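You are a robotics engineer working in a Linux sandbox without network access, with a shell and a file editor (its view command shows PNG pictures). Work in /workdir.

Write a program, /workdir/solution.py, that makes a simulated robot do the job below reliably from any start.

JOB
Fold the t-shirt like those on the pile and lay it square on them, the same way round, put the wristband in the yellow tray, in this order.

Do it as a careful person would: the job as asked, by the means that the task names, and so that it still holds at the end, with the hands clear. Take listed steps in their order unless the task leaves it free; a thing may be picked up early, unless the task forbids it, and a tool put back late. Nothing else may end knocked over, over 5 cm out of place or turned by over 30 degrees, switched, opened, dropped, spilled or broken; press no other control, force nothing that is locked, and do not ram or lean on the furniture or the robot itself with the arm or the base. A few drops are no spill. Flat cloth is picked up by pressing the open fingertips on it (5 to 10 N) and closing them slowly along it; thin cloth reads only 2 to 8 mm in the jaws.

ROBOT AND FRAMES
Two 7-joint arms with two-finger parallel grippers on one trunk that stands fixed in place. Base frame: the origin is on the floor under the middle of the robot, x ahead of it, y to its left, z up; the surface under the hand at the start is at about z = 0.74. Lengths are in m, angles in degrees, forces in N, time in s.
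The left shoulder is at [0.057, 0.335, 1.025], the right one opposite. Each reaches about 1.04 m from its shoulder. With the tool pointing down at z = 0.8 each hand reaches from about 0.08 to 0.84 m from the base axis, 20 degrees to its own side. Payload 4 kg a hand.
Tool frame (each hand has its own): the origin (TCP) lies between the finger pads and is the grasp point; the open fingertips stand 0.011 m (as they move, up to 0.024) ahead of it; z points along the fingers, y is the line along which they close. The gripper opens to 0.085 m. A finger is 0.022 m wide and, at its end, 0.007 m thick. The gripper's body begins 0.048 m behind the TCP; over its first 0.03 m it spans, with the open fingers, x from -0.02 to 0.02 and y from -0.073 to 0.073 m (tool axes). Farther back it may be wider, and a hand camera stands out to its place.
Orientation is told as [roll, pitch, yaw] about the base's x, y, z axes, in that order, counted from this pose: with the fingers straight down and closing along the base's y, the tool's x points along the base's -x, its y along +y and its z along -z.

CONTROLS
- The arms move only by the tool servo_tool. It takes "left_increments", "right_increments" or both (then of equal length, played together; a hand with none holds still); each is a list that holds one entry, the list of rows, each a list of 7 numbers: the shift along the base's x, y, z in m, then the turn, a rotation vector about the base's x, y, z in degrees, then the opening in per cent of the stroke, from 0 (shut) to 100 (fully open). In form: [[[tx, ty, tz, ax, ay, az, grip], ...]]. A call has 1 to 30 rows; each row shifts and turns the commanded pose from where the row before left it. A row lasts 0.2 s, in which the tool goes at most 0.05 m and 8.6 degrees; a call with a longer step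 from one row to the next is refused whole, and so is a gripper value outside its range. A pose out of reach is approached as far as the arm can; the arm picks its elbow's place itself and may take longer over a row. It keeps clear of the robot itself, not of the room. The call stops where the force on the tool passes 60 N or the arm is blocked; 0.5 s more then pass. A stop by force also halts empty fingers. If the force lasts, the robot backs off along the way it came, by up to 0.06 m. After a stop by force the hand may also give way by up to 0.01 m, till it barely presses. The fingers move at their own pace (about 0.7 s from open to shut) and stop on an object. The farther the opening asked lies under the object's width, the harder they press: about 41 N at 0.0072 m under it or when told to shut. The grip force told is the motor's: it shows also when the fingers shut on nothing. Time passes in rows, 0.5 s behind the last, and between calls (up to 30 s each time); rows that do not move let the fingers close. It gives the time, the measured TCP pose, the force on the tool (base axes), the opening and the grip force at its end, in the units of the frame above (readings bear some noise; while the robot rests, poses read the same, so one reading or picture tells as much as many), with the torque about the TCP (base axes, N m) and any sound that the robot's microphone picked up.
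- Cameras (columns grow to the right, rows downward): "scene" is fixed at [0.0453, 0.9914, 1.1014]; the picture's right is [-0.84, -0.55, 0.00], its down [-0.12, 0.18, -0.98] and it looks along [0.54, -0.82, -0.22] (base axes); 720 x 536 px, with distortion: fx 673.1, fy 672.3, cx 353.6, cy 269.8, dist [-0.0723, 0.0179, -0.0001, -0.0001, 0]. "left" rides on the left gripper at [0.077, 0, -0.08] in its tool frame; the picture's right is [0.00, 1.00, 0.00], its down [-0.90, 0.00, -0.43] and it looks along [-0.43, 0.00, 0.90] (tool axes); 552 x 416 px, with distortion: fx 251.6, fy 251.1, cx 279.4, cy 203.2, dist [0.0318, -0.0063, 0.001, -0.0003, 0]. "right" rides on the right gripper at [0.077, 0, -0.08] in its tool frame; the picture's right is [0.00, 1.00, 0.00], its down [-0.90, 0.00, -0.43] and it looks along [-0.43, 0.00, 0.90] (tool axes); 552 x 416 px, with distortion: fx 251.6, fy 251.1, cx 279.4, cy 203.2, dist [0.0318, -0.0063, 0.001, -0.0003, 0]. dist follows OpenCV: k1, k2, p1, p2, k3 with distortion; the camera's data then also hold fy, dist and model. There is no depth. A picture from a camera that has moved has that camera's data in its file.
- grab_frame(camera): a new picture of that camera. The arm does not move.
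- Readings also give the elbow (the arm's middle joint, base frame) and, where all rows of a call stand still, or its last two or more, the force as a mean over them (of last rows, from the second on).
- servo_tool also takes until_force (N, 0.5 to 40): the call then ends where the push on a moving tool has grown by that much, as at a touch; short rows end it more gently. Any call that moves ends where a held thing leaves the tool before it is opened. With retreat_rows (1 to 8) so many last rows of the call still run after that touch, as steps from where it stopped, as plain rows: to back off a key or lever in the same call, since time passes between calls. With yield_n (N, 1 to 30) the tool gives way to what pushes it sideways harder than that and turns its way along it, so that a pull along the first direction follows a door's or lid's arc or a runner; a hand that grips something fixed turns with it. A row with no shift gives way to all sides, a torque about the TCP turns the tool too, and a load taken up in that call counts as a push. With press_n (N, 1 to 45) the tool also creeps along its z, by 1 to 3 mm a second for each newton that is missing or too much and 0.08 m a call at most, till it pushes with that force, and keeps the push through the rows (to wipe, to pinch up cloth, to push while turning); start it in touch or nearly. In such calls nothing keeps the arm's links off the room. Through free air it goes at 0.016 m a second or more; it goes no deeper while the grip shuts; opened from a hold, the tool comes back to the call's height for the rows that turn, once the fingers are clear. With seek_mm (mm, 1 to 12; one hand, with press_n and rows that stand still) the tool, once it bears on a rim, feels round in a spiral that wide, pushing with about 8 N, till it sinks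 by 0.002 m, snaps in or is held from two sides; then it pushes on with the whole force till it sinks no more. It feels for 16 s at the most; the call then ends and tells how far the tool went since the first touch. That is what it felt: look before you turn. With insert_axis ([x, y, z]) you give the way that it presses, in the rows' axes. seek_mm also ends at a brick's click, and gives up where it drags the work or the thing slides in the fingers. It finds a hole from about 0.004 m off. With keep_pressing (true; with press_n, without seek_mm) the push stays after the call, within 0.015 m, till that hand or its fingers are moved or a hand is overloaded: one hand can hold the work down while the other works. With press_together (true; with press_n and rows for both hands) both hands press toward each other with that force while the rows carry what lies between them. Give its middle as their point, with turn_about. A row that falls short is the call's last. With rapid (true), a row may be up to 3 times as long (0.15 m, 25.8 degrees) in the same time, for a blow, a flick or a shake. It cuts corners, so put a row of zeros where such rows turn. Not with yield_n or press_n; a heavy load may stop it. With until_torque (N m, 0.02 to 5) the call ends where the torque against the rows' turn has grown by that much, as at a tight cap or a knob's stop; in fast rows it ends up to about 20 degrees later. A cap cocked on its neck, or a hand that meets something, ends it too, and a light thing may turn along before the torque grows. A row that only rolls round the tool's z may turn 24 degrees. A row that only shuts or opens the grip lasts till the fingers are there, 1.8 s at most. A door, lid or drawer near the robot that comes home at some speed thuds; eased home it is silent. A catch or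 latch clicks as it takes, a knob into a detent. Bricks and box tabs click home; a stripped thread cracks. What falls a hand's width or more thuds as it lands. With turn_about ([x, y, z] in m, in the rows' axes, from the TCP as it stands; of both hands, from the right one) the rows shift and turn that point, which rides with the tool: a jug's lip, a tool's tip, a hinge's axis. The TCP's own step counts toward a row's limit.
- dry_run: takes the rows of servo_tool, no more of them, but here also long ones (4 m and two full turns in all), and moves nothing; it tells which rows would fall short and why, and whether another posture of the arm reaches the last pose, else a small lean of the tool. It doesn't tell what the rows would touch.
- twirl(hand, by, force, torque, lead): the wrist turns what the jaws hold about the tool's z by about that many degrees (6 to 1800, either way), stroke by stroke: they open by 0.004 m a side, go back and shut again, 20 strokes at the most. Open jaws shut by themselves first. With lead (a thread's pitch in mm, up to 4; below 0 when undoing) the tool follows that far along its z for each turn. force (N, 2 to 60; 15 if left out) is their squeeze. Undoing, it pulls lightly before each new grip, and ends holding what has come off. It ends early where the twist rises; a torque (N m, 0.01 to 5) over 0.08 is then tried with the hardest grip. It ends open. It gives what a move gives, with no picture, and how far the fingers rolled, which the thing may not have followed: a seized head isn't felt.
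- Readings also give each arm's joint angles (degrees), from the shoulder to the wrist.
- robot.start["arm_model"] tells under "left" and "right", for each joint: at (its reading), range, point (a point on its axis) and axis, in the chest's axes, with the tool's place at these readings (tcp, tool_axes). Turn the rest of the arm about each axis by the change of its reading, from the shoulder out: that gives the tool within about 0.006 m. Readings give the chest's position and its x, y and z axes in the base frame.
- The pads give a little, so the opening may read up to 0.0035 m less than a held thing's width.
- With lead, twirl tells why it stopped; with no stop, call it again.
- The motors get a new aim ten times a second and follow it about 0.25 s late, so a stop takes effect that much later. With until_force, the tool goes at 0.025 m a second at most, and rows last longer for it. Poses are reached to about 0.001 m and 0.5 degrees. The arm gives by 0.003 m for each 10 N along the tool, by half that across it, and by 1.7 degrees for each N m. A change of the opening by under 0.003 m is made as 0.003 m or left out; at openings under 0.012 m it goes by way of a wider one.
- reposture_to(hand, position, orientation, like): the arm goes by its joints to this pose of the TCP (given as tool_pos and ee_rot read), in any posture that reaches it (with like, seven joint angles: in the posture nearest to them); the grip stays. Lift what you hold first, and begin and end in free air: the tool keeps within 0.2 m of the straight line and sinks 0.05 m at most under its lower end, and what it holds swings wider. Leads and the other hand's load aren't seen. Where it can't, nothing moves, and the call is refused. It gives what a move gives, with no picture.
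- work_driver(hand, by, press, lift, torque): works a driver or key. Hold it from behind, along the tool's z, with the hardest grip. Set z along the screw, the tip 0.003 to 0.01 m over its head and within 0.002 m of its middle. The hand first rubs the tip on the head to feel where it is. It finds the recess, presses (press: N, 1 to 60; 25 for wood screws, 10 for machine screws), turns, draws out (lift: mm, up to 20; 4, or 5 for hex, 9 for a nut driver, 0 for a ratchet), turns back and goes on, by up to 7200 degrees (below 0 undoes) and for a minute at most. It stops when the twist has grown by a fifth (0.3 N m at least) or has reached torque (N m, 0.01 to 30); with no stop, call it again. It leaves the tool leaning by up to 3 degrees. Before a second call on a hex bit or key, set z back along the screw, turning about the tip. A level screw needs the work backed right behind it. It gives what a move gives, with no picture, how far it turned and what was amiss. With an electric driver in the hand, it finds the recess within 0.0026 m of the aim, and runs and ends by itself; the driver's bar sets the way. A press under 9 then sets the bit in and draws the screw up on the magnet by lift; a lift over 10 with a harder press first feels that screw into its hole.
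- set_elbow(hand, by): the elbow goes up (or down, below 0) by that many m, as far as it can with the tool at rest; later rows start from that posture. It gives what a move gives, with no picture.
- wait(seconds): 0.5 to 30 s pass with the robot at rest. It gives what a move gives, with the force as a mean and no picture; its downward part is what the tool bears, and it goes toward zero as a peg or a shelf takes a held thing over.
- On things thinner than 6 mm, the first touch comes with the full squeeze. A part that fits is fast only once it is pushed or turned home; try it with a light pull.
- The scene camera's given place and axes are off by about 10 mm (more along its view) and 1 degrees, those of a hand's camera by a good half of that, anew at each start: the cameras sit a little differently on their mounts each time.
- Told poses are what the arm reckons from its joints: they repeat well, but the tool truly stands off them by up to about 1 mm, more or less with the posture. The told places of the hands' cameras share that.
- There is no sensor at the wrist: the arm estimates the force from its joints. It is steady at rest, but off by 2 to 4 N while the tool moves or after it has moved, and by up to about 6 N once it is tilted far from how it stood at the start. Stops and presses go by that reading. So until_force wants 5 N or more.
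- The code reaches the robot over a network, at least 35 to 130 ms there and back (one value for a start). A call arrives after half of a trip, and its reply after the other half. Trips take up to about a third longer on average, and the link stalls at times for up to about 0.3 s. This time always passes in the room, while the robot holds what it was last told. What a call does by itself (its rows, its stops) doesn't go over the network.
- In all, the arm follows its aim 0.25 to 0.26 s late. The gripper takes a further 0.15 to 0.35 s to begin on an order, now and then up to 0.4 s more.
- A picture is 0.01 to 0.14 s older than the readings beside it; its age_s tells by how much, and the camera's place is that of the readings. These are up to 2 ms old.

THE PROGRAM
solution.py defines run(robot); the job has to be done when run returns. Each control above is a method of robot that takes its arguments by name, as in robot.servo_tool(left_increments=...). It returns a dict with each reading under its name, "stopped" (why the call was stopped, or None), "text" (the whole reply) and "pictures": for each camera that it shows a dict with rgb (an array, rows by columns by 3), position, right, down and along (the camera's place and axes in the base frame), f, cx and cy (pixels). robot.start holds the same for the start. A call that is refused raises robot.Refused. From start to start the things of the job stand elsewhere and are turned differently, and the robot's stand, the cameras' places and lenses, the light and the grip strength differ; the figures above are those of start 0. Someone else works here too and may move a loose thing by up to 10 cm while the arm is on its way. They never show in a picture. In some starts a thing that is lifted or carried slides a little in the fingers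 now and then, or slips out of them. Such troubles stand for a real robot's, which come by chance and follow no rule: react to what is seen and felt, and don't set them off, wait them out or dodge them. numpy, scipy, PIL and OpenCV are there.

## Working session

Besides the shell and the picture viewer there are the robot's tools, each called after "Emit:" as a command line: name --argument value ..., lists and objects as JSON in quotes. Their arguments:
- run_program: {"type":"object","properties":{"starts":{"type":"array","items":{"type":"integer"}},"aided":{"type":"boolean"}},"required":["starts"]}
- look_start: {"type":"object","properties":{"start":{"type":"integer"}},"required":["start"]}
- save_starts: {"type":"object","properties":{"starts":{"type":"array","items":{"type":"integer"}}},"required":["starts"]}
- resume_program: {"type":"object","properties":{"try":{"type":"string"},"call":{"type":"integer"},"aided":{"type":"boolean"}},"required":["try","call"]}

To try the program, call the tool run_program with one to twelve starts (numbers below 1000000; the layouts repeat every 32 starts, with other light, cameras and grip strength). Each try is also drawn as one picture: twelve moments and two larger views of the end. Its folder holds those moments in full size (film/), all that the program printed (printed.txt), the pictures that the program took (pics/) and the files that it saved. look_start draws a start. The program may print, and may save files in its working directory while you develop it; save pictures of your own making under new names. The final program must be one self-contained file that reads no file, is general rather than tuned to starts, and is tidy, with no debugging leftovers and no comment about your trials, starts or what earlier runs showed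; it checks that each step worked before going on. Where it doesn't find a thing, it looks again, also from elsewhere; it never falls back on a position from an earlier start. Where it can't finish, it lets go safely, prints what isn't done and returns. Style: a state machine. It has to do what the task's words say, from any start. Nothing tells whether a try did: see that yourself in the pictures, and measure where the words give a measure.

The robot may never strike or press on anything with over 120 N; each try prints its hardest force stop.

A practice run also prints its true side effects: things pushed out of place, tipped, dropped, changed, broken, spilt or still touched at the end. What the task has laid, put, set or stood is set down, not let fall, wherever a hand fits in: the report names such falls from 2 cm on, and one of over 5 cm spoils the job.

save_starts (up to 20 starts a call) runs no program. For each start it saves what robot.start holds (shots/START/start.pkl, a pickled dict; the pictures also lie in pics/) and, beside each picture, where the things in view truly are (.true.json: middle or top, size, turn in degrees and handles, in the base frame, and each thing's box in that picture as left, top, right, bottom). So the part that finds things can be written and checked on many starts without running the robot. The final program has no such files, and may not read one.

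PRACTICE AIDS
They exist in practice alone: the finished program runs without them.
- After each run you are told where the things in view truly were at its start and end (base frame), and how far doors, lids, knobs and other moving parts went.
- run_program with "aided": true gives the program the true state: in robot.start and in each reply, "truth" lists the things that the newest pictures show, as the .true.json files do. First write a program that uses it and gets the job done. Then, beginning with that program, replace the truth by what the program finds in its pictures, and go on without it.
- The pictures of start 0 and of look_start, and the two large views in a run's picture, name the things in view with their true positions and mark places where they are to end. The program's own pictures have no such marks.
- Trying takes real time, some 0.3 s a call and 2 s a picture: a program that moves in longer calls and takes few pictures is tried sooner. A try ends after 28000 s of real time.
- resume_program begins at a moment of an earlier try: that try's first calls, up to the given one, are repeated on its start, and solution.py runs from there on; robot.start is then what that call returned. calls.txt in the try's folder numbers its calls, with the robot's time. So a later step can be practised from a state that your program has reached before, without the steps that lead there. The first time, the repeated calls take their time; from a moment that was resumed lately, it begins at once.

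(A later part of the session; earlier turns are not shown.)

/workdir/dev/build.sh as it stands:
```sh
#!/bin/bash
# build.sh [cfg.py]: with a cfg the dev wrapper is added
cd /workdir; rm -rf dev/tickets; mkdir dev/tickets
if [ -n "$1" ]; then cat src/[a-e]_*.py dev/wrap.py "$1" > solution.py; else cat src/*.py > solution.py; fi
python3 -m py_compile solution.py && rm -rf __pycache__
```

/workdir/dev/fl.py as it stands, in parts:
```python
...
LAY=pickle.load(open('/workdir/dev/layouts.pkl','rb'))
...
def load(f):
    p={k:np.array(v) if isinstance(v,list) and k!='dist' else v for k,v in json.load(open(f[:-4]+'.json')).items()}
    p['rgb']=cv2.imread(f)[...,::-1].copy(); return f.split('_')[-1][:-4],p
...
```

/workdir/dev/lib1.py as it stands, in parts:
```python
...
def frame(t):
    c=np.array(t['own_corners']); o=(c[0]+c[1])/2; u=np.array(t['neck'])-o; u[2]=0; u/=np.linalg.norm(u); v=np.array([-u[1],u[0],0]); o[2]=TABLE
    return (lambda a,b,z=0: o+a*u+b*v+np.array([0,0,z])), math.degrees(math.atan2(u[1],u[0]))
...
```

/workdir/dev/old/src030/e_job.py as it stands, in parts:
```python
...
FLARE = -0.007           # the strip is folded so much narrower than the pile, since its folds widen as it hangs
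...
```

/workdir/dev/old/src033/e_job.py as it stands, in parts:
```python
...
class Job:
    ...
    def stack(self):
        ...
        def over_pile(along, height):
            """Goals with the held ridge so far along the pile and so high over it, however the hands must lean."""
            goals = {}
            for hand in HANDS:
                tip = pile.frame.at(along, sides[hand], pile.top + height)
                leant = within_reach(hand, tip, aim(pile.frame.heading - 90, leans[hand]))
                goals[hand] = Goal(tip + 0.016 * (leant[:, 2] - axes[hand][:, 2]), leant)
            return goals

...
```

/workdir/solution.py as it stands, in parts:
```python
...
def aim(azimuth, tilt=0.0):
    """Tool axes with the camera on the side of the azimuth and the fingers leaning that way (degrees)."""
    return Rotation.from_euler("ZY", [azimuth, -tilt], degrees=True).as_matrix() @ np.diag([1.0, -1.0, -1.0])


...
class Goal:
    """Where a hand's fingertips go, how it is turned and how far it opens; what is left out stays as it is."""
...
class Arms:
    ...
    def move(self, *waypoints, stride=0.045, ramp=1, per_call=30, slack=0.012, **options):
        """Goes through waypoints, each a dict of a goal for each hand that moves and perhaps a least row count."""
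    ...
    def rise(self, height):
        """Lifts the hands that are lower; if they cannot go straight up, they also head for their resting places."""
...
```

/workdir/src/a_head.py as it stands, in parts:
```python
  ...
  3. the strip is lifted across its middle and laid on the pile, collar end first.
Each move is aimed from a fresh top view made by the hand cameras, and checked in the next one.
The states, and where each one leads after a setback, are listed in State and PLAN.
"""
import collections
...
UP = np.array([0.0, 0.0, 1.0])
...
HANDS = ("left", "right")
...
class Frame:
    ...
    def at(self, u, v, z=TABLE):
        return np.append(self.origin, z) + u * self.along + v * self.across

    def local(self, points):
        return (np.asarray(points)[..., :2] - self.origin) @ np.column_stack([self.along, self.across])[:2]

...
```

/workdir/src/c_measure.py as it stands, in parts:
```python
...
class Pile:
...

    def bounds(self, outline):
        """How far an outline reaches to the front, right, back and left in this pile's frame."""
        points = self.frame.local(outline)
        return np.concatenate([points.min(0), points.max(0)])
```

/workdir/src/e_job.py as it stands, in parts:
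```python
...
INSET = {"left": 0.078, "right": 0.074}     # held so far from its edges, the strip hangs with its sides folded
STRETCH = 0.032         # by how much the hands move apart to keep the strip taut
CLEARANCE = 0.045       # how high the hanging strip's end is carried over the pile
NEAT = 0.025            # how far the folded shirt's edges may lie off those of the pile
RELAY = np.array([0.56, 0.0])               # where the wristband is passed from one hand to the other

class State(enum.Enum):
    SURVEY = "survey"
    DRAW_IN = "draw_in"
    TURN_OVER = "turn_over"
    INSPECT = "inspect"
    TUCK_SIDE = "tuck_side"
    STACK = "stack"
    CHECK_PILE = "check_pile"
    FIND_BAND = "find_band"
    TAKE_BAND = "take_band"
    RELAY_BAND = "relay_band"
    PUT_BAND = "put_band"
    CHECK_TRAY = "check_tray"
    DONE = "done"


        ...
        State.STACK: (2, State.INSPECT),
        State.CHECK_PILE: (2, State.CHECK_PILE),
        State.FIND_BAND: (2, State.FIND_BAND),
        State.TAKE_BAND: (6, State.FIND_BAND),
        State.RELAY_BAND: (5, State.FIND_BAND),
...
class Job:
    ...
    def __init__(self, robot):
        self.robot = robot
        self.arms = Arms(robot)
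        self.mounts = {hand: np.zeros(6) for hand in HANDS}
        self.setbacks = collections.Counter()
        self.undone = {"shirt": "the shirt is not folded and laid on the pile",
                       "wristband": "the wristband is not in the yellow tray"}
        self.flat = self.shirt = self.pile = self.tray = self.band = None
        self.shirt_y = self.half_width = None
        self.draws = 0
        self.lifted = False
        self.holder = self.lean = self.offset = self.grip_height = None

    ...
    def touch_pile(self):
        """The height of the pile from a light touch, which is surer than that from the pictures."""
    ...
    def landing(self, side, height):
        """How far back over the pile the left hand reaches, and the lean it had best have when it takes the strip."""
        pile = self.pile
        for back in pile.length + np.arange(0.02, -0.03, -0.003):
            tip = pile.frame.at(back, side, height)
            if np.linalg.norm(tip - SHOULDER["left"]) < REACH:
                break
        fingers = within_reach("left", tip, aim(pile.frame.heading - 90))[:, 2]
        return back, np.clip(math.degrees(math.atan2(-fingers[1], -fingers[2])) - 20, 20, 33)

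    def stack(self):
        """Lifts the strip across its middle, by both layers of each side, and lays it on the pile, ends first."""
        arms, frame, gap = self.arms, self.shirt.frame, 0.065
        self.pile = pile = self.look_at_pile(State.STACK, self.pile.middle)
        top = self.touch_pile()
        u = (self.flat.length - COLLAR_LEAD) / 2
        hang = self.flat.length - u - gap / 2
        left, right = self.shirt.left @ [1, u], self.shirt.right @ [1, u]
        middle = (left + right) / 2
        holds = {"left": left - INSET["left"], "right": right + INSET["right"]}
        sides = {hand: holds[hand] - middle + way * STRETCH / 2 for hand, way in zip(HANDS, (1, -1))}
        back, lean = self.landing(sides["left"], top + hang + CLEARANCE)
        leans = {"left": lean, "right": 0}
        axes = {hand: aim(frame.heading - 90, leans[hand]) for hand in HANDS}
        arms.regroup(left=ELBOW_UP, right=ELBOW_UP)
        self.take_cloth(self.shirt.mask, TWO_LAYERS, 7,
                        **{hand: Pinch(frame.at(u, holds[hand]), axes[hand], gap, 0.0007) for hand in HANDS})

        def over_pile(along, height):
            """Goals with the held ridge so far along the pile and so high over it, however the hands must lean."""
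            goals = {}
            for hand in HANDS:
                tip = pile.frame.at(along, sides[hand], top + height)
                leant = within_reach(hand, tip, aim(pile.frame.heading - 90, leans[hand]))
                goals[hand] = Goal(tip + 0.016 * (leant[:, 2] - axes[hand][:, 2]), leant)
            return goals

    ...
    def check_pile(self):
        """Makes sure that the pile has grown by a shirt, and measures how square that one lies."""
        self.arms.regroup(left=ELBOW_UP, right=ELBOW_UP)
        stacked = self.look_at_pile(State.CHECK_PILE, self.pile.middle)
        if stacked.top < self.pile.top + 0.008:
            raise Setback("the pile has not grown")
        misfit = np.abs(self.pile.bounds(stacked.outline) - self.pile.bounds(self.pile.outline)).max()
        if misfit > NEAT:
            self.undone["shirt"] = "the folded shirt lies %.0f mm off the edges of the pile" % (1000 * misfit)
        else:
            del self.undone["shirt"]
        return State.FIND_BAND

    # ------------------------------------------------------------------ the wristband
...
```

View /workdir/view/hm.png

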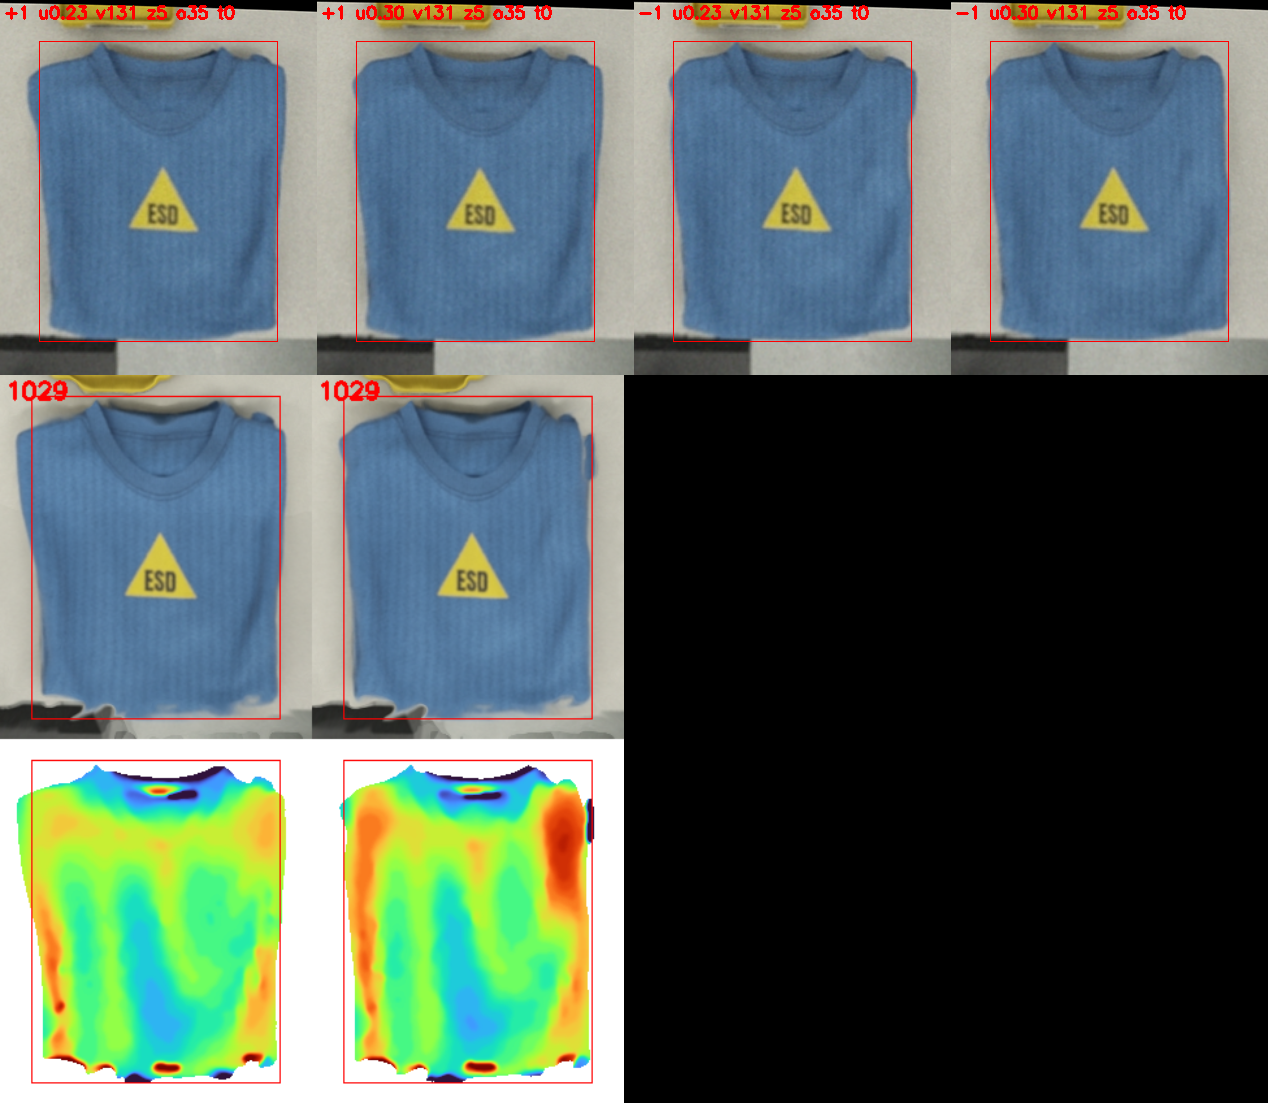

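```bash
cd /workdir; python3 - <<'E'
import pickle,numpy as np
C=pickle.load(open('dev/fl.pkl','rb')); LAY=pickle.load(open('dev/layouts.pkl','rb'))
print(LAY[0]); D=np.array([d['pile']-np.array(LAY[d['n']%32]['pile'][:2]) for d in C.values()])*1000
print(D.mean(0).round(1),D.std(0).round(1))
print(sorted((round(l['pile'][1],2),round(l['pile'][0],2),k) for k,l in (LAY.items() if isinstance(LAY,dict) else enumerate(LAY))))
E
ls runs/041_start1030/film
```

```text
{'hem': array([0.23300065, 0.02093923]), 'yaw': -0.07913776668185782, 'pile': [0.427, -0.516], 'pile_yaw': 1.0, 'tray': [0.695, -0.46], 'band': [0.669, 0.464]}
[-1.2 -0.6] [2.2 2.3]
[(-0.58, 0.42, 30), (-0.57, 0.38, 2), (-0.57, 0.42, 21), (-0.57, 0.48, 6), (-0.52, 0.38, 1), (-0.52, 0.38, 5), (-0.52, 0.38, 7), (-0.52, 0.38, 14), (-0.52, 0.38, 23), (-0.52, 0.38, 28), (-0.52, 0.43, 0), (-0.52, 0.48, 3), (-0.5, 0.38, 16), (-0.48, 0.43, 24), (-0.48, 0.48, 13), (-0.47, 0.37, 8), (-0.47, 0.38, 18), (-0.47, 0.38, 19), (-0.47, 0.43, 22), (-0.45, 0.37, 20), (-0.45, 0.37, 27), (-0.45, 0.42, 26), (-0.45, 0.47, 31), (-0.44, 0.42, 17), (-0.42, 0.38, 10), (-0.42, 0.42, 29), (-0.42, 0.43, 11), (-0.42, 0.43, 15), (-0.41, 0.43, 4), (-0.37, 0.38, 25), (-0.37, 0.43, 9), (-0.34, 0.43, 12)]
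00_0s.png
01_24s.png
02_42s.png
03_62s.png
04_80s.png
05_98s.png
06_112s.png
07_138s.png
08_166s.png
09_199s.png
10_238s.png
11_270s.png
```

View /workdir/runs/041_start1030/film.png

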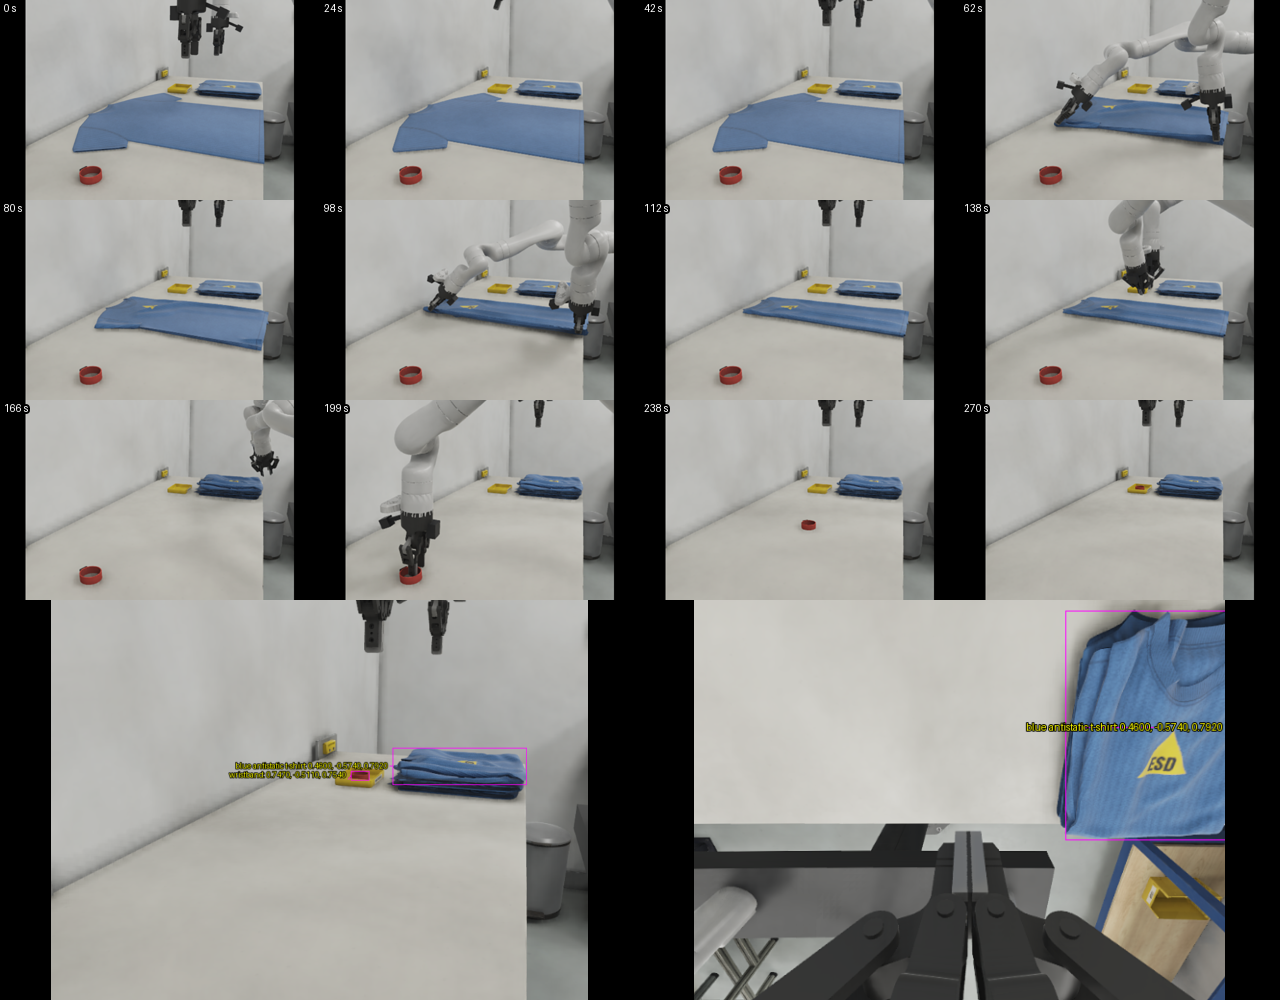

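```bash
cd /workdir && python3 - <<'E'
import re
def sub(f,a,b):
    s=open(f).read(); assert s.count(a)==1,(f,a,s.count(a)); open(f,'w').write(s.replace(a,b))
C='src/c_measure.py'; J='src/e_job.py'; H='src/a_head.py'
sub(C,'''    def bounds(self, outline):
        """How far an outline reaches to the front, right, back and left in this pile's frame."""
        points = self.frame.local(outline)
        return np.concatenate([points.min(0), points.max(0)])
''','''    def flare(self, outline, side):
        """How far an outline's collar half stands out over this pile's left (side 1) or right (side -1) edge."""
        points = self.frame.local(outline)
        return (side * points[points[:, 0] > self.length / 2, 1]).max() - self.width / 2

    def misfit(self, outline):
        """By how much an outline differs from this pile's at the most, in its four edges and in its size."""
        points, own = self.frame.local(outline), self.frame.local(self.outline)
        low, high = points.min(0) - own.min(0), points.max(0) - own.max(0)
        return np.abs([low, high, high - low]).max()
''')
sub(J,'''NEAT = 0.025            # how far the folded shirt's edges may lie off those of the pile
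''','''FLARE = 0.013           # a shoulder that stands out farther than this over the pile is patted in
NEAT = 0.025            # by how much the folded shirt may differ from the pile
''')
sub(J,'''    CHECK_PILE = "check_pile"
''','''    CHECK_PILE = "check_pile"
    PAT_IN = "pat_in"
''')
sub(J,'''        State.CHECK_PILE: (2, State.CHECK_PILE),
''','''        State.CHECK_PILE: (2, State.CHECK_PILE),
        State.PAT_IN: (2, State.CHECK_PILE),
''')
sub(J,'''        self.draws = 0
        self.lifted = False
''','''        self.draws = self.pats = 0
        self.lifted = False
        self.flares = {}
''')
sub(J,'''        misfit = np.abs(self.pile.bounds(stacked.outline) - self.pile.bounds(self.pile.outline)).max()
        if misfit > NEAT:
            self.undone["shirt"] = "the folded shirt lies %.0f mm off the edges of the pile" % (1000 * misfit)
        else:
            del self.undone["shirt"]
        return State.FIND_BAND
''','''        flares = {side: self.pile.flare(stacked.outline, side) for side in (1, -1)}
        self.flares = {side: flare for side, flare in flares.items() if FLARE < flare < 0.06}
        if self.flares and self.pats < 2:
            return State.PAT_IN
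        misfit = self.pile.misfit(stacked.outline)
        if misfit > NEAT:
            self.undone["shirt"] = "the folded shirt lies %.0f mm off the edges of the pile" % (1000 * misfit)
        else:
            del self.undone["shirt"]
        return State.FIND_BAND

    def pat_in(self):
        """Pushes flared shoulders in from the side, a little too far, as the cloth springs back."""
        arms, pile = self.arms, self.pile
        self.pats += 1
        for side, flare in self.flares.items():
            outside, inside = side * (pile.width / 2 + np.array([flare + 0.025, -0.004 * self.pats]))
            stations = [[pile.frame.at(pile.length - back, v, pile.top + 0.003) for v in (outside, inside)]
                        for back in (0.06, 0.13)]
            start = stations[0][0]
            arms.move({"right": Goal(start + 0.1 * UP, aim(pile.frame.heading - 90), 0.035)},
                      {"right": Goal(start + 0.035 * UP)})
            arms.move({"right": Goal(start)}, stride=0.005, until_force=10)
            for start, end in stations:
                arms.move({"rows": 2, "right": Goal(start)}, {"rows": 6, "right": Goal(end)},
                          {"right": Goal()}, {"rows": 3, "right": Goal(start)})
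            arms.rise(0.88)
        return State.CHECK_PILE
''')
sub(J,'''        top = self.touch_pile()
''','''        pile.top = self.touch_pile()
''')
s=open(J).read()
s=s.replace("top + hang + CLEARANCE","pile.top + hang + CLEARANCE").replace("sides[hand], top + height)","sides[hand], pile.top + height)")
open(J,'w').write(s)
sub(J,'''        """How far back over the pile the left hand reaches, and the lean it had best have when it takes the strip."""''','''        """How far back over the pile the left hand reaches, and how far it has to lean there."""''')
sub(J,'''        return back, np.clip(math.degrees(math.atan2(-fingers[1], -fingers[2])) - 20, 20, 33)
''','''        return back, math.degrees(math.atan2(-fingers[1], -fingers[2]))
''')
sub(J,'''        holds = {"left": left - INSET["left"], "right": right + INSET["right"]}
        sides = {hand: holds[hand] - middle + way * STRETCH / 2 for hand, way in zip(HANDS, (1, -1))}
        back, lean = self.landing(sides["left"], pile.top + hang + CLEARANCE)
        leans = {"left": lean, "right": 0}
''','''        back, lean = self.landing(left - INSET["left"] - middle + STRETCH / 2, pile.top + hang + CLEARANCE)
        leans = {"left": np.clip(lean - 20, 20, 33), "right": 0}
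        # A hand that leans much farther over the pile than at its pinch draws its side in, so it holds farther out.
        relief = 0.0004 * max(lean - leans["left"] - 28, 0)
        holds = {"left": left - INSET["left"] + relief, "right": right + INSET["right"]}
        sides = {hand: holds[hand] - middle + way * STRETCH / 2 for hand, way in zip(HANDS, (1, -1))}
''')
sub(H,'''Each move is aimed from a fresh top view made by the hand cameras, and checked in the next one.
''','''Each move is aimed from a fresh top view made by the hand cameras, and checked in the next one.
A shoulder that then stands out over the pile is patted in.
''')
E
dev/build.sh; awk 'length>120' solution.py; grep -n "pile.top" src/e_job.py; cat dev/ksim.py | head -80
```

```text
300:        arms, spot = self.arms, np.append(self.pile.middle, self.pile.top)
321:        pile.top = self.touch_pile()
326:        back, lean = self.landing(left - INSET["left"] - middle + STRETCH / 2, pile.top + hang + CLEARANCE)
341:                tip = pile.frame.at(along, sides[hand], pile.top + height)
347:        aloft = {hand: Goal(frame.at(u, middle + sides[hand], pile.top + hang + CLEARANCE)) for hand in HANDS}
366:        if stacked.top < self.pile.top + 0.008:
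385:            stations = [[pile.frame.at(pile.length - back, v, pile.top + 0.003) for v in (outside, inside)]
"""ksim.py [-v] layouts...: kinematic run of solution.py (dev build) with made-up perception"""
import sys,os,json,glob,pickle,runpy,math,numpy as np
sys.path.insert(0,'/workdir/dev'); from kin import *; from pole import pole
D=np.diag([-1.,1,-1]); H=('left','right')
def truth(n):
    T={}
    for f in glob.glob('/workdir/shots/%d/**/*.true.json'%n,recursive=True):
        j=json.load(open(f))
        for t in (j if isinstance(j,list) else j.get('things',j.get('truth',[]))): T.setdefault(t['name'],[]).append(t)
    return T
class Sim:
    class Refused(Exception): pass
    def __init__(s,n,verbose):
        s.start=pickle.load(open('/workdir/shots/%d/start.pkl'%n,'rb')); s.st={k:v for k,v in s.start.items() if k!='pictures'}; s.v=verbose
        s.P={h:(np.array(s.st[h+'_tool_pos']),Rot.from_euler('xyz',s.st[h+'_ee_rot'],degrees=True).as_matrix()@D) for h in H}
        s.q={h:ik(h,s.st[h+'_joint angles'],*s.P[h])[0] for h in H}; s.t=0; s.tag=''; s.stats={}; s.o={h:.085 for h in H}
    def note(s):
        S=s.stats.setdefault(s.tag,dict(clear=(9,),lim=(999,),err=0,j6=999,pole=9))
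        c=clear(s.q['left'],s.q['right']); S['clear']=min(S['clear'],c); s.cmin=min(s.cmin,c)
        for h in H:
            m=np.minimum(s.q[h]-A[h][5][:,0],A[h][5][:,1]-s.q[h]); S['lim']=min(S['lim'],(round(m.min()),h[0]+str(m.argmin()+1))); S['j6']=min(S['j6'],s.q[h][5]); S['pole']=min(S['pole'],pole(h,s.q[h])[0])
        return S
    def reply(s,what):
        for h in H:
            p,R=s.P[h]; s.st[h+'_tool_pos']=list(p); s.st[h+'_ee_rot']=list(Rot.from_matrix(R@D).as_euler('xyz',degrees=True)); s.st[h+'_joint angles']=list(s.q[h]); s.st[h+'_opening']=max(s.o[h],0.007*(s.tag[:4] in('turn','tuck','stac') or s.tag=='band' and s.P[h][0][2]<.83)); s.st[h+'_force']=[0,0,0]; s.st[h+'_finger_force']=6
        s.st.update(time_s=s.t,text='',stopped=None)
        if s.v and (s.v=='-v' or s.tag[:4] in s.v): print(s.tag[:4],what,*['%s %s sw%d |'%(np.round(s.P[h][0],2),np.round(s.q[h]).astype(int),swivel(h,s.q[h])) for h in H],*s.cmin)
        return dict(s.st)
    def servo_tool(s,left_increments=None,right_increments=None,**kw):
        rows={h:r[0] for h,r in zip(H,(left_increments,right_increments)) if r}; n=len(list(rows.values())[0]); assert n<=30; s.cmin=(9,)
        for i in range(n):
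            e=0
            for h in rows:
                w=rows[h][i]; p,R=s.P[h]; assert np.linalg.norm(w[:3])<=0.05 and np.linalg.norm(w[3:6])<=8.6 and 0<=w[6]<=100,w
                s.P[h]=p+w[:3],Rot.from_rotvec(w[3:6],degrees=True).as_matrix()@R; s.q[h],x=ik(h,s.q[h],*s.P[h],it=25); e=max(e,x); s.o[h]=w[6]*.00085
            S=s.note(); S['err']=max(S['err'],e)
        s.t+=n*.2+.6; return s.reply('%2d'%n)
    def reposture_to(s,hand,position,orientation,like):
        p,R=np.array(position),Rot.from_euler('xyz',orientation,degrees=True).as_matrix()@D; q=np.array(like,float); s.cmin=(9,)
        for _ in range(12): q,e=ik(hand,q+.5*(np.array(like)-q),p,R,it=60)
        q0=s.q[hand]; s.t+=1+np.abs(q-q0).max()/40
        for f in np.linspace(0,1,8): s.q[hand]=q0+f*(q-q0); s.note()
        s.P[hand]=p,R; return s.reply('RP')
    def wait(s,seconds): return dict(s.st)
    def grab_frame(s,camera): return {**s.st,'pictures':{camera:None}}
LAY=pickle.load(open('/workdir/dev/layouts.pkl','rb')) if os.path.exists('/workdir/dev/layouts.pkl') else None
def run(G,n,verbose,V={}):
    g=G['Job'].survey.__globals__; Frame=g['Frame']; State=g['State']; sim=Sim(n,verbose); lay=LAY[n]
    for k,v in V.items():
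        if k in g: g[k]=v
        else: g['K'][k]=v
    class O: pass
    g['View']=lambda *a:None
    job=G['Job'](sim); UPP=g['ELBOW_UP']
    def pile(*a):
        o=O(); o.frame=Frame(lay['pile'],math.radians(lay['pile_yaw'])).moved(-.181,0); o.length=.357; o.width=.275; o.top=.8 if job.lifted else .779; o.middle=np.array(lay['pile']); o.bounds=lambda x:np.zeros(4)
        o.outline=np.array([o.frame.at(u,v)[:2] for u in(0,.356) for v in(-.1375,.1375)]); return o
    g["Pile"]=pile; job.lies_as_seen=lambda *a:True; fl=job.arms.feel; job.arms.feel=lambda h,t,f,stride=.005:fl(h,t+[0,0,.025*(stride<.004)],f,stride) or True
    def inspect():
        job.arms.regroup(left=UPP,right=UPP); e=job.pile.frame.origin[0]; y=job.shirt_y
        for x,t in((e+.12,10),(e+.38,20)): job.views_from(State.INSPECT,left=(x,y+.14,1.17,0,t),right=(x,y-.14,1.17,0,t))
        first=job.shirt is None
        o=job.shirt=O(); o.frame=job.free_place((.585,.284)).moved(-.01,0.005,-.02); o.hem=.005; o.left=np.array([job.half_width-.006,0]); o.right=-o.left; o.mask=None
        return State.TUCK_SIDE if first else State.STACK
    def survey():
        job.arms.regroup(left=UPP,right=UPP); job.views_from(State.SURVEY,left=(0.5,0.5,1.15,90,10),right=(0.5,-0.45,1.15,-90,10))
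        for x,t in((.66,20),(.34,10)): job.views_from(State.SURVEY,left=(x,.3,1.17,0,t),right=(x,-.15,1.17,0,t))
        job.pile=job.look_at_pile(State.SURVEY,lay['pile']); f=job.flat=O(); f.frame=Frame(lay['hem'],math.radians(lay['yaw'])); f.length=.704; f.width=.498; f.cuff=.378; f.sleeve_edge=np.array([.789,-.655]); f.mask=None
        job.tray=O(); job.tray.frame=Frame(lay['tray'],0.); job.tray.size=np.array([.11,.15]); job.tray.middle=job.tray.frame.origin; job.tray.nearest_side=lambda p:g['Footprint'].nearest_side(job.tray,p); job.band=np.array(lay['band']); job.half_width=(.275+g["WAIST"])/2
        return State.DRAW_IN if job.overhang()>.035 and not job.draws else State.TURN_OVER
    job.survey=survey; job.inspect=inspect; job.small_things=lambda h:None; g['tray_in']=lambda t,**k:job.tray; g['band_in']=lambda t:type('B',(),dict(middle=job.band,size=[.055,.055])); g['print']=lambda *a:None if 'is done' in a[0] else print(n,*a)
    step=job.step
    def tagged(state): sim.tag='band' if 'BAND' in state.name or 'TRAY' in state.name else 'look' if state.name in('SURVEY','INSPECT','CHECK_PILE') else state.value; return step(state)
    job.step=tagged; job.work()
    return sim
if __name__=='__main__':
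    a=sys.argv[1:]; verbose=a.pop(0) if a and a[0][0]=='-' else None; V=eval('dict(%s)'%a.pop(0)) if a and '=' in a[0] else {}
    G=runpy.run_path('/workdir/solution.py')
    for n in map(int,a) if a else range(32):
        sim=run(G,n,verbose,V)
```

```bash
cd /workdir && python3 - <<'E'
J='src/e_job.py'; s=open(J).read()
s=s.replace("        pile.top = self.touch_pile()\n","        self.pile_top = top = self.touch_pile()\n").replace("pile.top + hang + CLEARANCE","top + hang + CLEARANCE").replace("sides[hand], pile.top + height)","sides[hand], top + height)").replace("v, pile.top + 0.003)","v, self.pile_top + 0.004)")
s=s.replace("        self.shirt_y = self.half_width = None\n","        self.shirt_y = self.half_width = self.pile_top = None\n")
open(J,'w').write(s)
k=open('dev/ksim.py').read().replace("o.bounds=lambda x:np.zeros(4)","o.misfit=lambda x:0; o.flare=lambda x,s:.025*(job.pats==0)"); open('dev/ksim.py','w').write(k)
E
dev/build.sh; tail -5 dev/ksim.py; timeout 550 python3 dev/ksim.py 6 30 2 12 25 10 3 2>&1 | cut -c1-420
```

```text
    a=sys.argv[1:]; verbose=a.pop(0) if a and a[0][0]=='-' else None; V=eval('dict(%s)'%a.pop(0)) if a and '=' in a[0] else {}
    G=runpy.run_path('/workdir/solution.py')
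    for n in map(int,a) if a else range(32):
        sim=run(G,n,verbose,V)
        print('%2d t%3.0f'%(n,sim.t),' | '.join('%s %.2f %s-%s lim %d%s j6 %d P%.2f%s'%(t[:4],S['clear'][0],S['clear'][1][0],S['clear'][2][0],*S['lim'],S['j6'],S['pole'],' ERR %.3f'%S['err'] if S['err']>.002 else '') for t,S in sim.stats.items() if t not in('look','band')))
 6 t218 turn 0.01 w-u lim 14r6 j6 34 P0.25 | tuck 0.09 w-u lim 8l4 j6 -11 P0.27 | stac 0.03 c-w lim 3r6 j6 14 P0.22 | pat_ 0.51 w-u lim 17r6 j6 39 P0.34
30 t219 turn 0.02 w-u lim 9l4 j6 23 P0.25 | tuck 0.13 w-u lim 7l4 j6 -2 P0.23 | stac 0.03 c-w lim 2r6 j6 14 P0.20 | pat_ 0.51 w-u lim 18r6 j6 35 P0.34
 2 t219 turn 0.04 w-u lim 7l4 j6 25 P0.20 | tuck 0.14 w-u lim 7l4 j6 0 P0.20 | stac 0.03 c-w lim 6r6 j6 21 P0.19 | pat_ 0.53 w-f lim 18r6 j6 29 P0.34
12 t210 turn 0.08 f-u lim 10l4 j6 23 P0.26 | tuck 0.14 w-u lim 8l4 j6 -1 P0.24 | stac -0.00 c-w lim 1r6 j6 27 P0.27 | pat_ 0.32 w-f lim 20r6 j6 36 P0.33
25 t214 turn 0.08 f-u lim 7l4 j6 24 P0.21 | tuck 0.14 w-u lim 7l4 j6 0 P0.20 | stac 0.00 c-w lim 4r6 j6 24 P0.25 | pat_ 0.34 w-f lim 18r6 j6 31 P0.32
10 t215 turn 0.08 f-u lim 7l4 j6 25 P0.20 | tuck 0.14 w-u lim 7l4 j6 0 P0.20 | stac 0.00 c-w lim 2r6 j6 25 P0.23 | pat_ 0.39 w-f lim 18r6 j6 29 P0.31
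 3 t216 turn 0.04 f-u lim 15r6 j6 34 P0.25 | tuck 0.09 w-u lim 8l4 j6 -11 P0.27 | stac 0.03 c-w lim 3r6 j6 22 P0.25 | pat_ 0.48 w-f lim 19r6 j6 40 P0.34
```

```bash
cd /workdir; awk 'length>120' solution.py
```

```text
(no output)
```

Emit:
run_program --starts '[1062,1086,1058,1077,1059,1061,1085,1066,1071,1087,1076,1069]'

```text
start 1062: the program ran to its end; ended at 271 s after 154 calls; force stops 0; side effects: none; picture: runs/048_start1062/film.png
truly, at the start (base frame, m): blue antistatic t-shirt middle [0.65, -0.03, 0.742], its own corners (two of the hem, then the upper outer ends) [[0.283, -0.279, 0.742], [0.283, 0.219, 0.741], [0.833, 0.332, 0.742], [0.832, -0.392, 0.741]], the middle of its top edge [0.963, -0.03, 0.742], 100% lying open; wristband middle [0.684, 0.442, 0.75], turned 74.0 degrees; yellow tray top [0.745, -0.51, 0.744], turned -90.0 degrees; folded blue t-shirt middle [0.477, -0.568, 0.769], turned -87.0 degrees; folded blue t-shirt middle [0.493, -0.572, 0.749], turned -89.0 degrees; yellow tray middle [0.745, -0.51, 0.752], turned -90.0 degrees
truly, at the end (base frame, m): blue antistatic t-shirt middle [0.463, -0.567, 0.793], its own corners (two of the hem, then the upper outer ends) [[0.607, -0.495, 0.789], [0.615, -0.65, 0.783], [0.541, -0.578, 0.784], [0.577, -0.55, 0.791]], the middle of its top edge [0.636, -0.57, 0.781], 27% lying open; wristband middle [0.747, -0.507, 0.754], turned 16.0 degrees; yellow tray top [0.745, -0.51, 0.744], turned -90.0 degrees
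Setback in RELAY_BAND: a move was stopped: stopped in row 16 (left hand): the held thing left the tool; the commanded pose is now the measured one
The job is done.

start 1086: the program ran to its end; ended at 286 s after 158 calls; force stops 0; side effects: none; picture: runs/048_start1086/film.png
truly, at the start (base frame, m): blue antistatic t-shirt middle [0.6, -0.03, 0.742], its own corners (two of the hem, then the upper outer ends) [[0.233, -0.279, 0.742], [0.233, 0.219, 0.741], [0.783, 0.332, 0.742], [0.782, -0.392, 0.741]], the middle of its top edge [0.913, -0.03, 0.742], 100% lying open; wristband middle [0.627, 0.408, 0.75], turned 15.0 degrees; yellow tray top [0.695, -0.51, 0.744], turned -90.0 degrees; folded blue t-shirt middle [0.423, -0.58, 0.769], turned -89.0 degrees; folded blue t-shirt middle [0.441, -0.586, 0.749], turned -91.0 degrees
truly, at the end (base frame, m): blue antistatic t-shirt middle [0.421, -0.585, 0.792], its own corners (two of the hem, then the upper outer ends) [[0.556, -0.544, 0.792], [0.588, -0.679, 0.78], [0.511, -0.604, 0.784], [0.528, -0.555, 0.811]], the middle of its top edge [0.594, -0.573, 0.788], 29% lying open; wristband middle [0.698, -0.513, 0.754], turned -55.0 degrees; yellow tray top [0.695, -0.51, 0.744], turned -90.0 degrees
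The job is done.

start 1058: the program ran to its end; ended at 248 s after 135 calls; force stops 0; side effects: none; picture: runs/048_start1058/film.png
truly, at the start (base frame, m): blue antistatic t-shirt middle [0.586, 0.022, 0.742], its own corners (two of the hem, then the upper outer ends) [[0.226, -0.237, 0.742], [0.212, 0.261, 0.742], [0.759, 0.389, 0.742], [0.779, -0.333, 0.741]], the middle of its top edge [0.891, 0.032, 0.742], 100% lying open; wristband middle [0.463, 0.432, 0.75], turned 4.0 degrees; yellow tray top [0.645, -0.51, 0.744], turned -90.0 degrees; folded blue t-shirt middle [0.377, -0.566, 0.769], turned -89.0 degrees; yellow tray middle [0.645, -0.51, 0.752], turned -90.0 degrees; folded blue t-shirt middle [0.395, -0.573, 0.749], turned -91.0 degrees
truly, at the end (base frame, m): blue antistatic t-shirt middle [0.364, -0.567, 0.794], its own corners (two of the hem, then the upper outer ends) [[0.506, -0.524, 0.797], [0.541, -0.655, 0.784], [0.453, -0.602, 0.784], [0.464, -0.564, 0.802]], the middle of its top edge [0.53, -0.554, 0.781], 28% lying open; wristband middle [0.645, -0.512, 0.754], turned -66.0 degrees; yellow tray top [0.645, -0.51, 0.744], turned -90.0 degrees
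The job is done.

start 1077: the program ran to its end; ended at 291 s after 167 calls; force stops 0; side effects: none; picture: runs/048_start1077/film.png
truly, at the start (base frame, m): blue antistatic t-shirt middle [0.6, -0.03, 0.742], its own corners (two of the hem, then the upper outer ends) [[0.233, -0.279, 0.742], [0.233, 0.219, 0.741], [0.783, 0.332, 0.742], [0.782, -0.392, 0.741]], the middle of its top edge [0.913, -0.03, 0.742], 100% lying open; wristband middle [0.619, 0.416, 0.75], turned 150.0 degrees; yellow tray top [0.695, -0.51, 0.744], turned -90.0 degrees; folded blue t-shirt middle [0.427, -0.566, 0.769], turned -89.0 degrees; folded blue t-shirt middle [0.445, -0.573, 0.749], turned -91.0 degrees; yellow tray middle [0.695, -0.51, 0.752], turned -90.0 degrees
truly, at the end (base frame, m): blue antistatic t-shirt middle [0.417, -0.568, 0.791], its own corners (two of the hem, then the upper outer ends) [[0.557, -0.521, 0.788], [0.583, -0.662, 0.781], [0.511, -0.605, 0.791], [0.516, -0.572, 0.802]], the middle of its top edge [0.591, -0.558, 0.781], 28% lying open; wristband middle [0.7, -0.505, 0.754], turned 77.0 degrees; yellow tray top [0.695, -0.51, 0.744], turned -90.0 degrees
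Setback in TAKE_BAND: the wristband is not in the fingers
The job is done.

start 1059: the program ran to its end; ended at 261 s after 145 calls; force stops 0; side effects: none; picture: runs/048_start1059/film.png
truly, at the start (base frame, m): blue antistatic t-shirt middle [0.65, 0.02, 0.742], its own corners (two of the hem, then the upper outer ends) [[0.283, -0.229, 0.742], [0.283, 0.269, 0.741], [0.833, 0.382, 0.742], [0.832, -0.342, 0.741]], the middle of its top edge [0.963, 0.02, 0.742], 100% lying open; wristband middle [0.627, 0.593, 0.75], turned 104.0 degrees; yellow tray top [0.745, -0.46, 0.744], turned -90.0 degrees; folded blue t-shirt middle [0.477, -0.516, 0.769], turned -89.0 degrees; folded blue t-shirt middle [0.495, -0.523, 0.749], turned -91.0 degrees
truly, at the end (base frame, m): blue antistatic t-shirt middle [0.475, -0.519, 0.792], its own corners (two of the hem, then the upper outer ends) [[0.601, -0.463, 0.799], [0.637, -0.617, 0.784], [0.565, -0.552, 0.784], [0.577, -0.533, 0.794]], the middle of its top edge [0.65, -0.506, 0.781], 28% lying open; wristband middle [0.744, -0.46, 0.754], turned 29.0 degrees; yellow tray top [0.745, -0.46, 0.744], turned -90.0 degrees; folded blue t-shirt middle [0.477, -0.516, 0.769], turned -89.0 degrees
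The job is done.

start 1061: the program ran to its end; ended at 211 s after 118 calls; force stops 0; side effects: none; picture: runs/048_start1061/film.png
truly, at the start (base frame, m): blue antistatic t-shirt middle [0.571, 0.05, 0.742], its own corners (two of the hem, then the upper outer ends) [[0.201, -0.194, 0.742], [0.207, 0.303, 0.742], [0.758, 0.41, 0.742], [0.749, -0.314, 0.741]], the middle of its top edge [0.882, 0.046, 0.742], 100% lying open; wristband middle [0.722, 0.492, 0.75], turned -14.0 degrees; yellow tray top [0.645, -0.46, 0.744], turned -90.0 degrees; yellow tray middle [0.645, -0.46, 0.752], turned -90.0 degrees; folded blue t-shirt middle [0.377, -0.516, 0.769], turned -89.0 degrees; folded blue t-shirt middle [0.395, -0.523, 0.749], turned -91.0 degrees
truly, at the end (base frame, m): blue antistatic t-shirt middle [0.547, 0.027, 0.743], its own corners (two of the hem, then the upper outer ends) [[0.19, -0.179, 0.743], [0.173, 0.235, 0.754], [0.719, 0.389, 0.742], [0.763, -0.267, 0.741]], the middle of its top edge [0.851, 0.032, 0.742], 96% lying open; wristband middle [0.722, 0.492, 0.75], turned -14.0 degrees; yellow tray top [0.645, -0.46, 0.744], turned -90.0 degrees
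Setback in TURN_OVER: a move was stopped: stopped in row 4 (right hand): the held thing left the tool; the commanded pose is now the measured one
Setback in TURN_OVER: the cloth stays on the table
Setback in TURN_OVER: the cloth stays on the table
Not done: the shirt is not folded and laid on the pile; the wristband is not in the yellow tray.

start 1085: the program ran to its end; ended at 291 s after 170 calls; force stops 0; side effects: none; picture: runs/048_start1085/film.png
truly, at the start (base frame, m): blue antistatic t-shirt middle [0.588, 0.189, 0.742], its own corners (two of the hem, then the upper outer ends) [[0.221, -0.054, 0.732], [0.225, 0.443, 0.74], [0.776, 0.548, 0.742], [0.763, -0.175, 0.741]], the middle of its top edge [0.901, 0.184, 0.742], 100% lying open; wristband middle [0.629, 0.682, 0.75], turned 34.0 degrees; yellow tray top [0.695, -0.36, 0.744], turned -90.0 degrees; folded blue t-shirt middle [0.427, -0.416, 0.769], turned -89.0 degrees
truly, at the end (base frame, m): blue antistatic t-shirt middle [0.424, -0.417, 0.793], its own corners (two of the hem, then the upper outer ends) [[0.554, -0.341, 0.787], [0.576, -0.515, 0.794], [0.5, -0.44, 0.785], [0.519, -0.417, 0.787]], the middle of its top edge [0.601, -0.429, 0.781], 29% lying open; wristband middle [0.695, -0.363, 0.754], turned -56.0 degrees; yellow tray top [0.695, -0.36, 0.744], turned -90.0 degrees; folded blue t-shirt middle [0.427, -0.416, 0.769], turned -89.0 degrees; folded blue t-shirt middle [0.445, -0.423, 0.749], turned -91.0 degrees; yellow tray middle [0.695, -0.36, 0.752], turned -90.0 degrees
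The job is done.

start 1066: the program ran to its end; ended at 344 s after 199 calls; force stops 0; side effects: none; picture: runs/048_start1066/film.png
truly, at the start (base frame, m): blue antistatic t-shirt middle [0.578, 0.15, 0.742], its own corners (two of the hem, then the upper outer ends) [[0.213, -0.101, 0.742], [0.209, 0.396, 0.742], [0.758, 0.513, 0.741], [0.763, -0.21, 0.741]], the middle of its top edge [0.886, 0.152, 0.742], 100% lying open; wristband middle [0.593, 0.582, 0.75], turned 6.0 degrees; yellow tray top [0.645, -0.36, 0.744], turned -90.0 degrees
truly, at the end (base frame, m): blue antistatic t-shirt middle [0.359, -0.421, 0.792], its own corners (two of the hem, then the upper outer ends) [[0.506, -0.332, 0.791], [0.506, -0.527, 0.783], [0.446, -0.447, 0.792], [0.464, -0.408, 0.792]], the middle of its top edge [0.538, -0.42, 0.781], 30% lying open; wristband middle [0.644, -0.359, 0.754], turned -62.0 degrees; yellow tray top [0.645, -0.36, 0.744], turned -90.0 degrees; folded blue t-shirt middle [0.371, -0.42, 0.769], turned -88.0 degrees; yellow tray middle [0.645, -0.36, 0.752], turned -90.0 degrees; folded blue t-shirt middle [0.389, -0.426, 0.749], turned -91.0 degrees
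Setback in RELAY_BAND: a move was stopped: stopped in row 14 (left hand): the held thing left the tool; the commanded pose is now the measured one
Setback in TAKE_BAND: the wristband is not in the fingers
The job is done.

start 1071: the program ran to its end; ended at 248 s after 148 calls; force stops 0; side effects: none; picture: runs/048_start1071/film.png
truly, at the start (base frame, m): blue antistatic t-shirt middle [0.608, 0.154, 0.742], its own corners (two of the hem, then the upper outer ends) [[0.232, -0.081, 0.742], [0.25, 0.416, 0.742], [0.804, 0.51, 0.741], [0.777, -0.214, 0.741]], the middle of its top edge [0.921, 0.143, 0.742], 100% lying open; wristband middle [0.648, 0.542, 0.75], turned -146.0 degrees; yellow tray top [0.695, -0.36, 0.744], turned -90.0 degrees; folded blue t-shirt middle [0.427, -0.416, 0.769], turned -89.0 degrees; yellow tray middle [0.695, -0.36, 0.752], turned -90.0 degrees; folded blue t-shirt middle [0.445, -0.423, 0.749], turned -91.0 degrees
truly, at the end (base frame, m): blue antistatic t-shirt middle [0.566, 0.011, 0.776], its own corners (two of the hem, then the upper outer ends) [[0.532, 0.054, 0.747], [0.498, 0.009, 0.741], [0.614, -0.013, 0.741], [0.546, -0.021, 0.767]], the middle of its top edge [0.544, 0.014, 0.747], 12% lying open; wristband middle [0.648, 0.542, 0.75], turned -146.0 degrees; yellow tray top [0.695, -0.36, 0.744], turned -90.0 degrees; folded blue t-shirt middle [0.427, -0.416, 0.769], turned -89.0 degrees; folded blue t-shirt middle [0.445, -0.423, 0.749], turned -91.0 degrees; yellow tray middle [0.695, -0.36, 0.752], turned -90.0 degrees
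Setback in STACK: a move was stopped: stopped in row 14 (right hand): the held thing left the tool; the commanded pose is now the measured one
Setback in SURVEY: not enough values to unpack (expected 2, got 1)
Setback in SURVEY: the pile is not in view
Setback in SURVEY: the shirt and the pile are not both in view
Setback in SURVEY: the shirt and the pile are not both in view
Not done: the shirt is not folded and laid on the pile; the wristband is not in the yellow tray.

start 1087: the program ran to its end; ended at 259 s after 155 calls; force stops 0; side effects: none; picture: runs/048_start1087/film.png
truly, at the start (base frame, m): blue antistatic t-shirt middle [0.65, 0.07, 0.742], its own corners (two of the hem, then the upper outer ends) [[0.283, -0.179, 0.742], [0.283, 0.319, 0.741], [0.833, 0.432, 0.742], [0.832, -0.292, 0.741]], the middle of its top edge [0.963, 0.07, 0.742], 100% lying open; wristband middle [0.657, 0.443, 0.75], turned 71.0 degrees; yellow tray top [0.745, -0.41, 0.744], turned -90.0 degrees; folded blue t-shirt middle [0.475, -0.449, 0.769], turned -87.0 degrees
truly, at the end (base frame, m): blue antistatic t-shirt middle [0.468, -0.452, 0.791], its own corners (two of the hem, then the upper outer ends) [[0.608, -0.357, 0.785], [0.637, -0.549, 0.787], [0.553, -0.476, 0.784], [0.571, -0.46, 0.791]], the middle of its top edge [0.646, -0.452, 0.781], 29% lying open; wristband middle [0.747, -0.409, 0.754], turned -13.0 degrees; yellow tray top [0.745, -0.41, 0.744], turned -90.0 degrees; folded blue t-shirt middle [0.474, -0.449, 0.769], turned -87.0 degrees; folded blue t-shirt middle [0.491, -0.453, 0.749], turned -90.0 degrees
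Setback in TAKE_BAND: the wristband is not in the fingers
The job is done.

start 1076: the program ran to its end; ended at 295 s after 163 calls; force stops 0; side effects: none; picture: runs/048_start1076/film.png
truly, at the start (base frame, m): blue antistatic t-shirt middle [0.552, 0.102, 0.742], its own corners (two of the hem, then the upper outer ends) [[0.188, -0.152, 0.742], [0.181, 0.346, 0.741], [0.729, 0.467, 0.741], [0.739, -0.257, 0.741]], the middle of its top edge [0.865, 0.107, 0.742], 100% lying open; wristband middle [0.466, 0.486, 0.75], turned 19.0 degrees; yellow tray top [0.645, -0.41, 0.744], turned -90.0 degrees; yellow tray middle [0.645, -0.41, 0.752], turned -90.0 degrees; folded blue t-shirt middle [0.37, -0.45, 0.769], turned -89.0 degrees; folded blue t-shirt middle [0.388, -0.458, 0.749], turned -92.0 degrees
truly, at the end (base frame, m): blue antistatic t-shirt middle [0.356, -0.453, 0.793], its own corners (two of the hem, then the upper outer ends) [[0.497, -0.376, 0.787], [0.513, -0.549, 0.781], [0.443, -0.486, 0.792], [0.463, -0.446, 0.799]], the middle of its top edge [0.532, -0.462, 0.781], 28% lying open; wristband middle [0.647, -0.414, 0.754], turned -60.0 degrees; yellow tray top [0.645, -0.41, 0.744], turned -90.0 degrees; folded blue t-shirt middle [0.37, -0.45, 0.769], turned -89.0 degrees; yellow tray middle [0.645, -0.41, 0.752], turned -90.0 degrees; folded blue t-shirt middle [0.388, -0.458, 0.749], turned -92.0 degrees
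The job is done.

start 1069: the program ran to its end; ended at 250 s after 134 calls; force stops 0; side effects: none; picture: runs/048_start1069/film.png
truly, at the start (base frame, m): blue antistatic t-shirt middle [0.675, 0.065, 0.742], its own corners (two of the hem, then the upper outer ends) [[0.297, -0.167, 0.742], [0.32, 0.33, 0.742], [0.873, 0.418, 0.742], [0.841, -0.304, 0.741]], the middle of its top edge [0.984, 0.052, 0.742], 100% lying open; wristband middle [0.66, 0.443, 0.75], turned -77.0 degrees; yellow tray top [0.745, -0.46, 0.744], turned -90.0 degrees; folded blue t-shirt middle [0.476, -0.484, 0.769], turned -87.0 degrees; folded blue t-shirt middle [0.493, -0.488, 0.749], turned -90.0 degrees
truly, at the end (base frame, m): blue antistatic t-shirt middle [0.467, -0.486, 0.791], its own corners (two of the hem, then the upper outer ends) [[0.604, -0.403, 0.789], [0.646, -0.565, 0.784], [0.554, -0.527, 0.789], [0.559, -0.461, 0.789]], the middle of its top edge [0.639, -0.478, 0.782], 29% lying open; wristband middle [0.747, -0.46, 0.754], turned -149.0 degrees; yellow tray top [0.745, -0.46, 0.744], turned -90.0 degrees; folded blue t-shirt middle [0.476, -0.484, 0.769], turned -87.0 degrees; folded blue t-shirt middle [0.493, -0.488, 0.749], turned -90.0 degrees
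The job is done.
```

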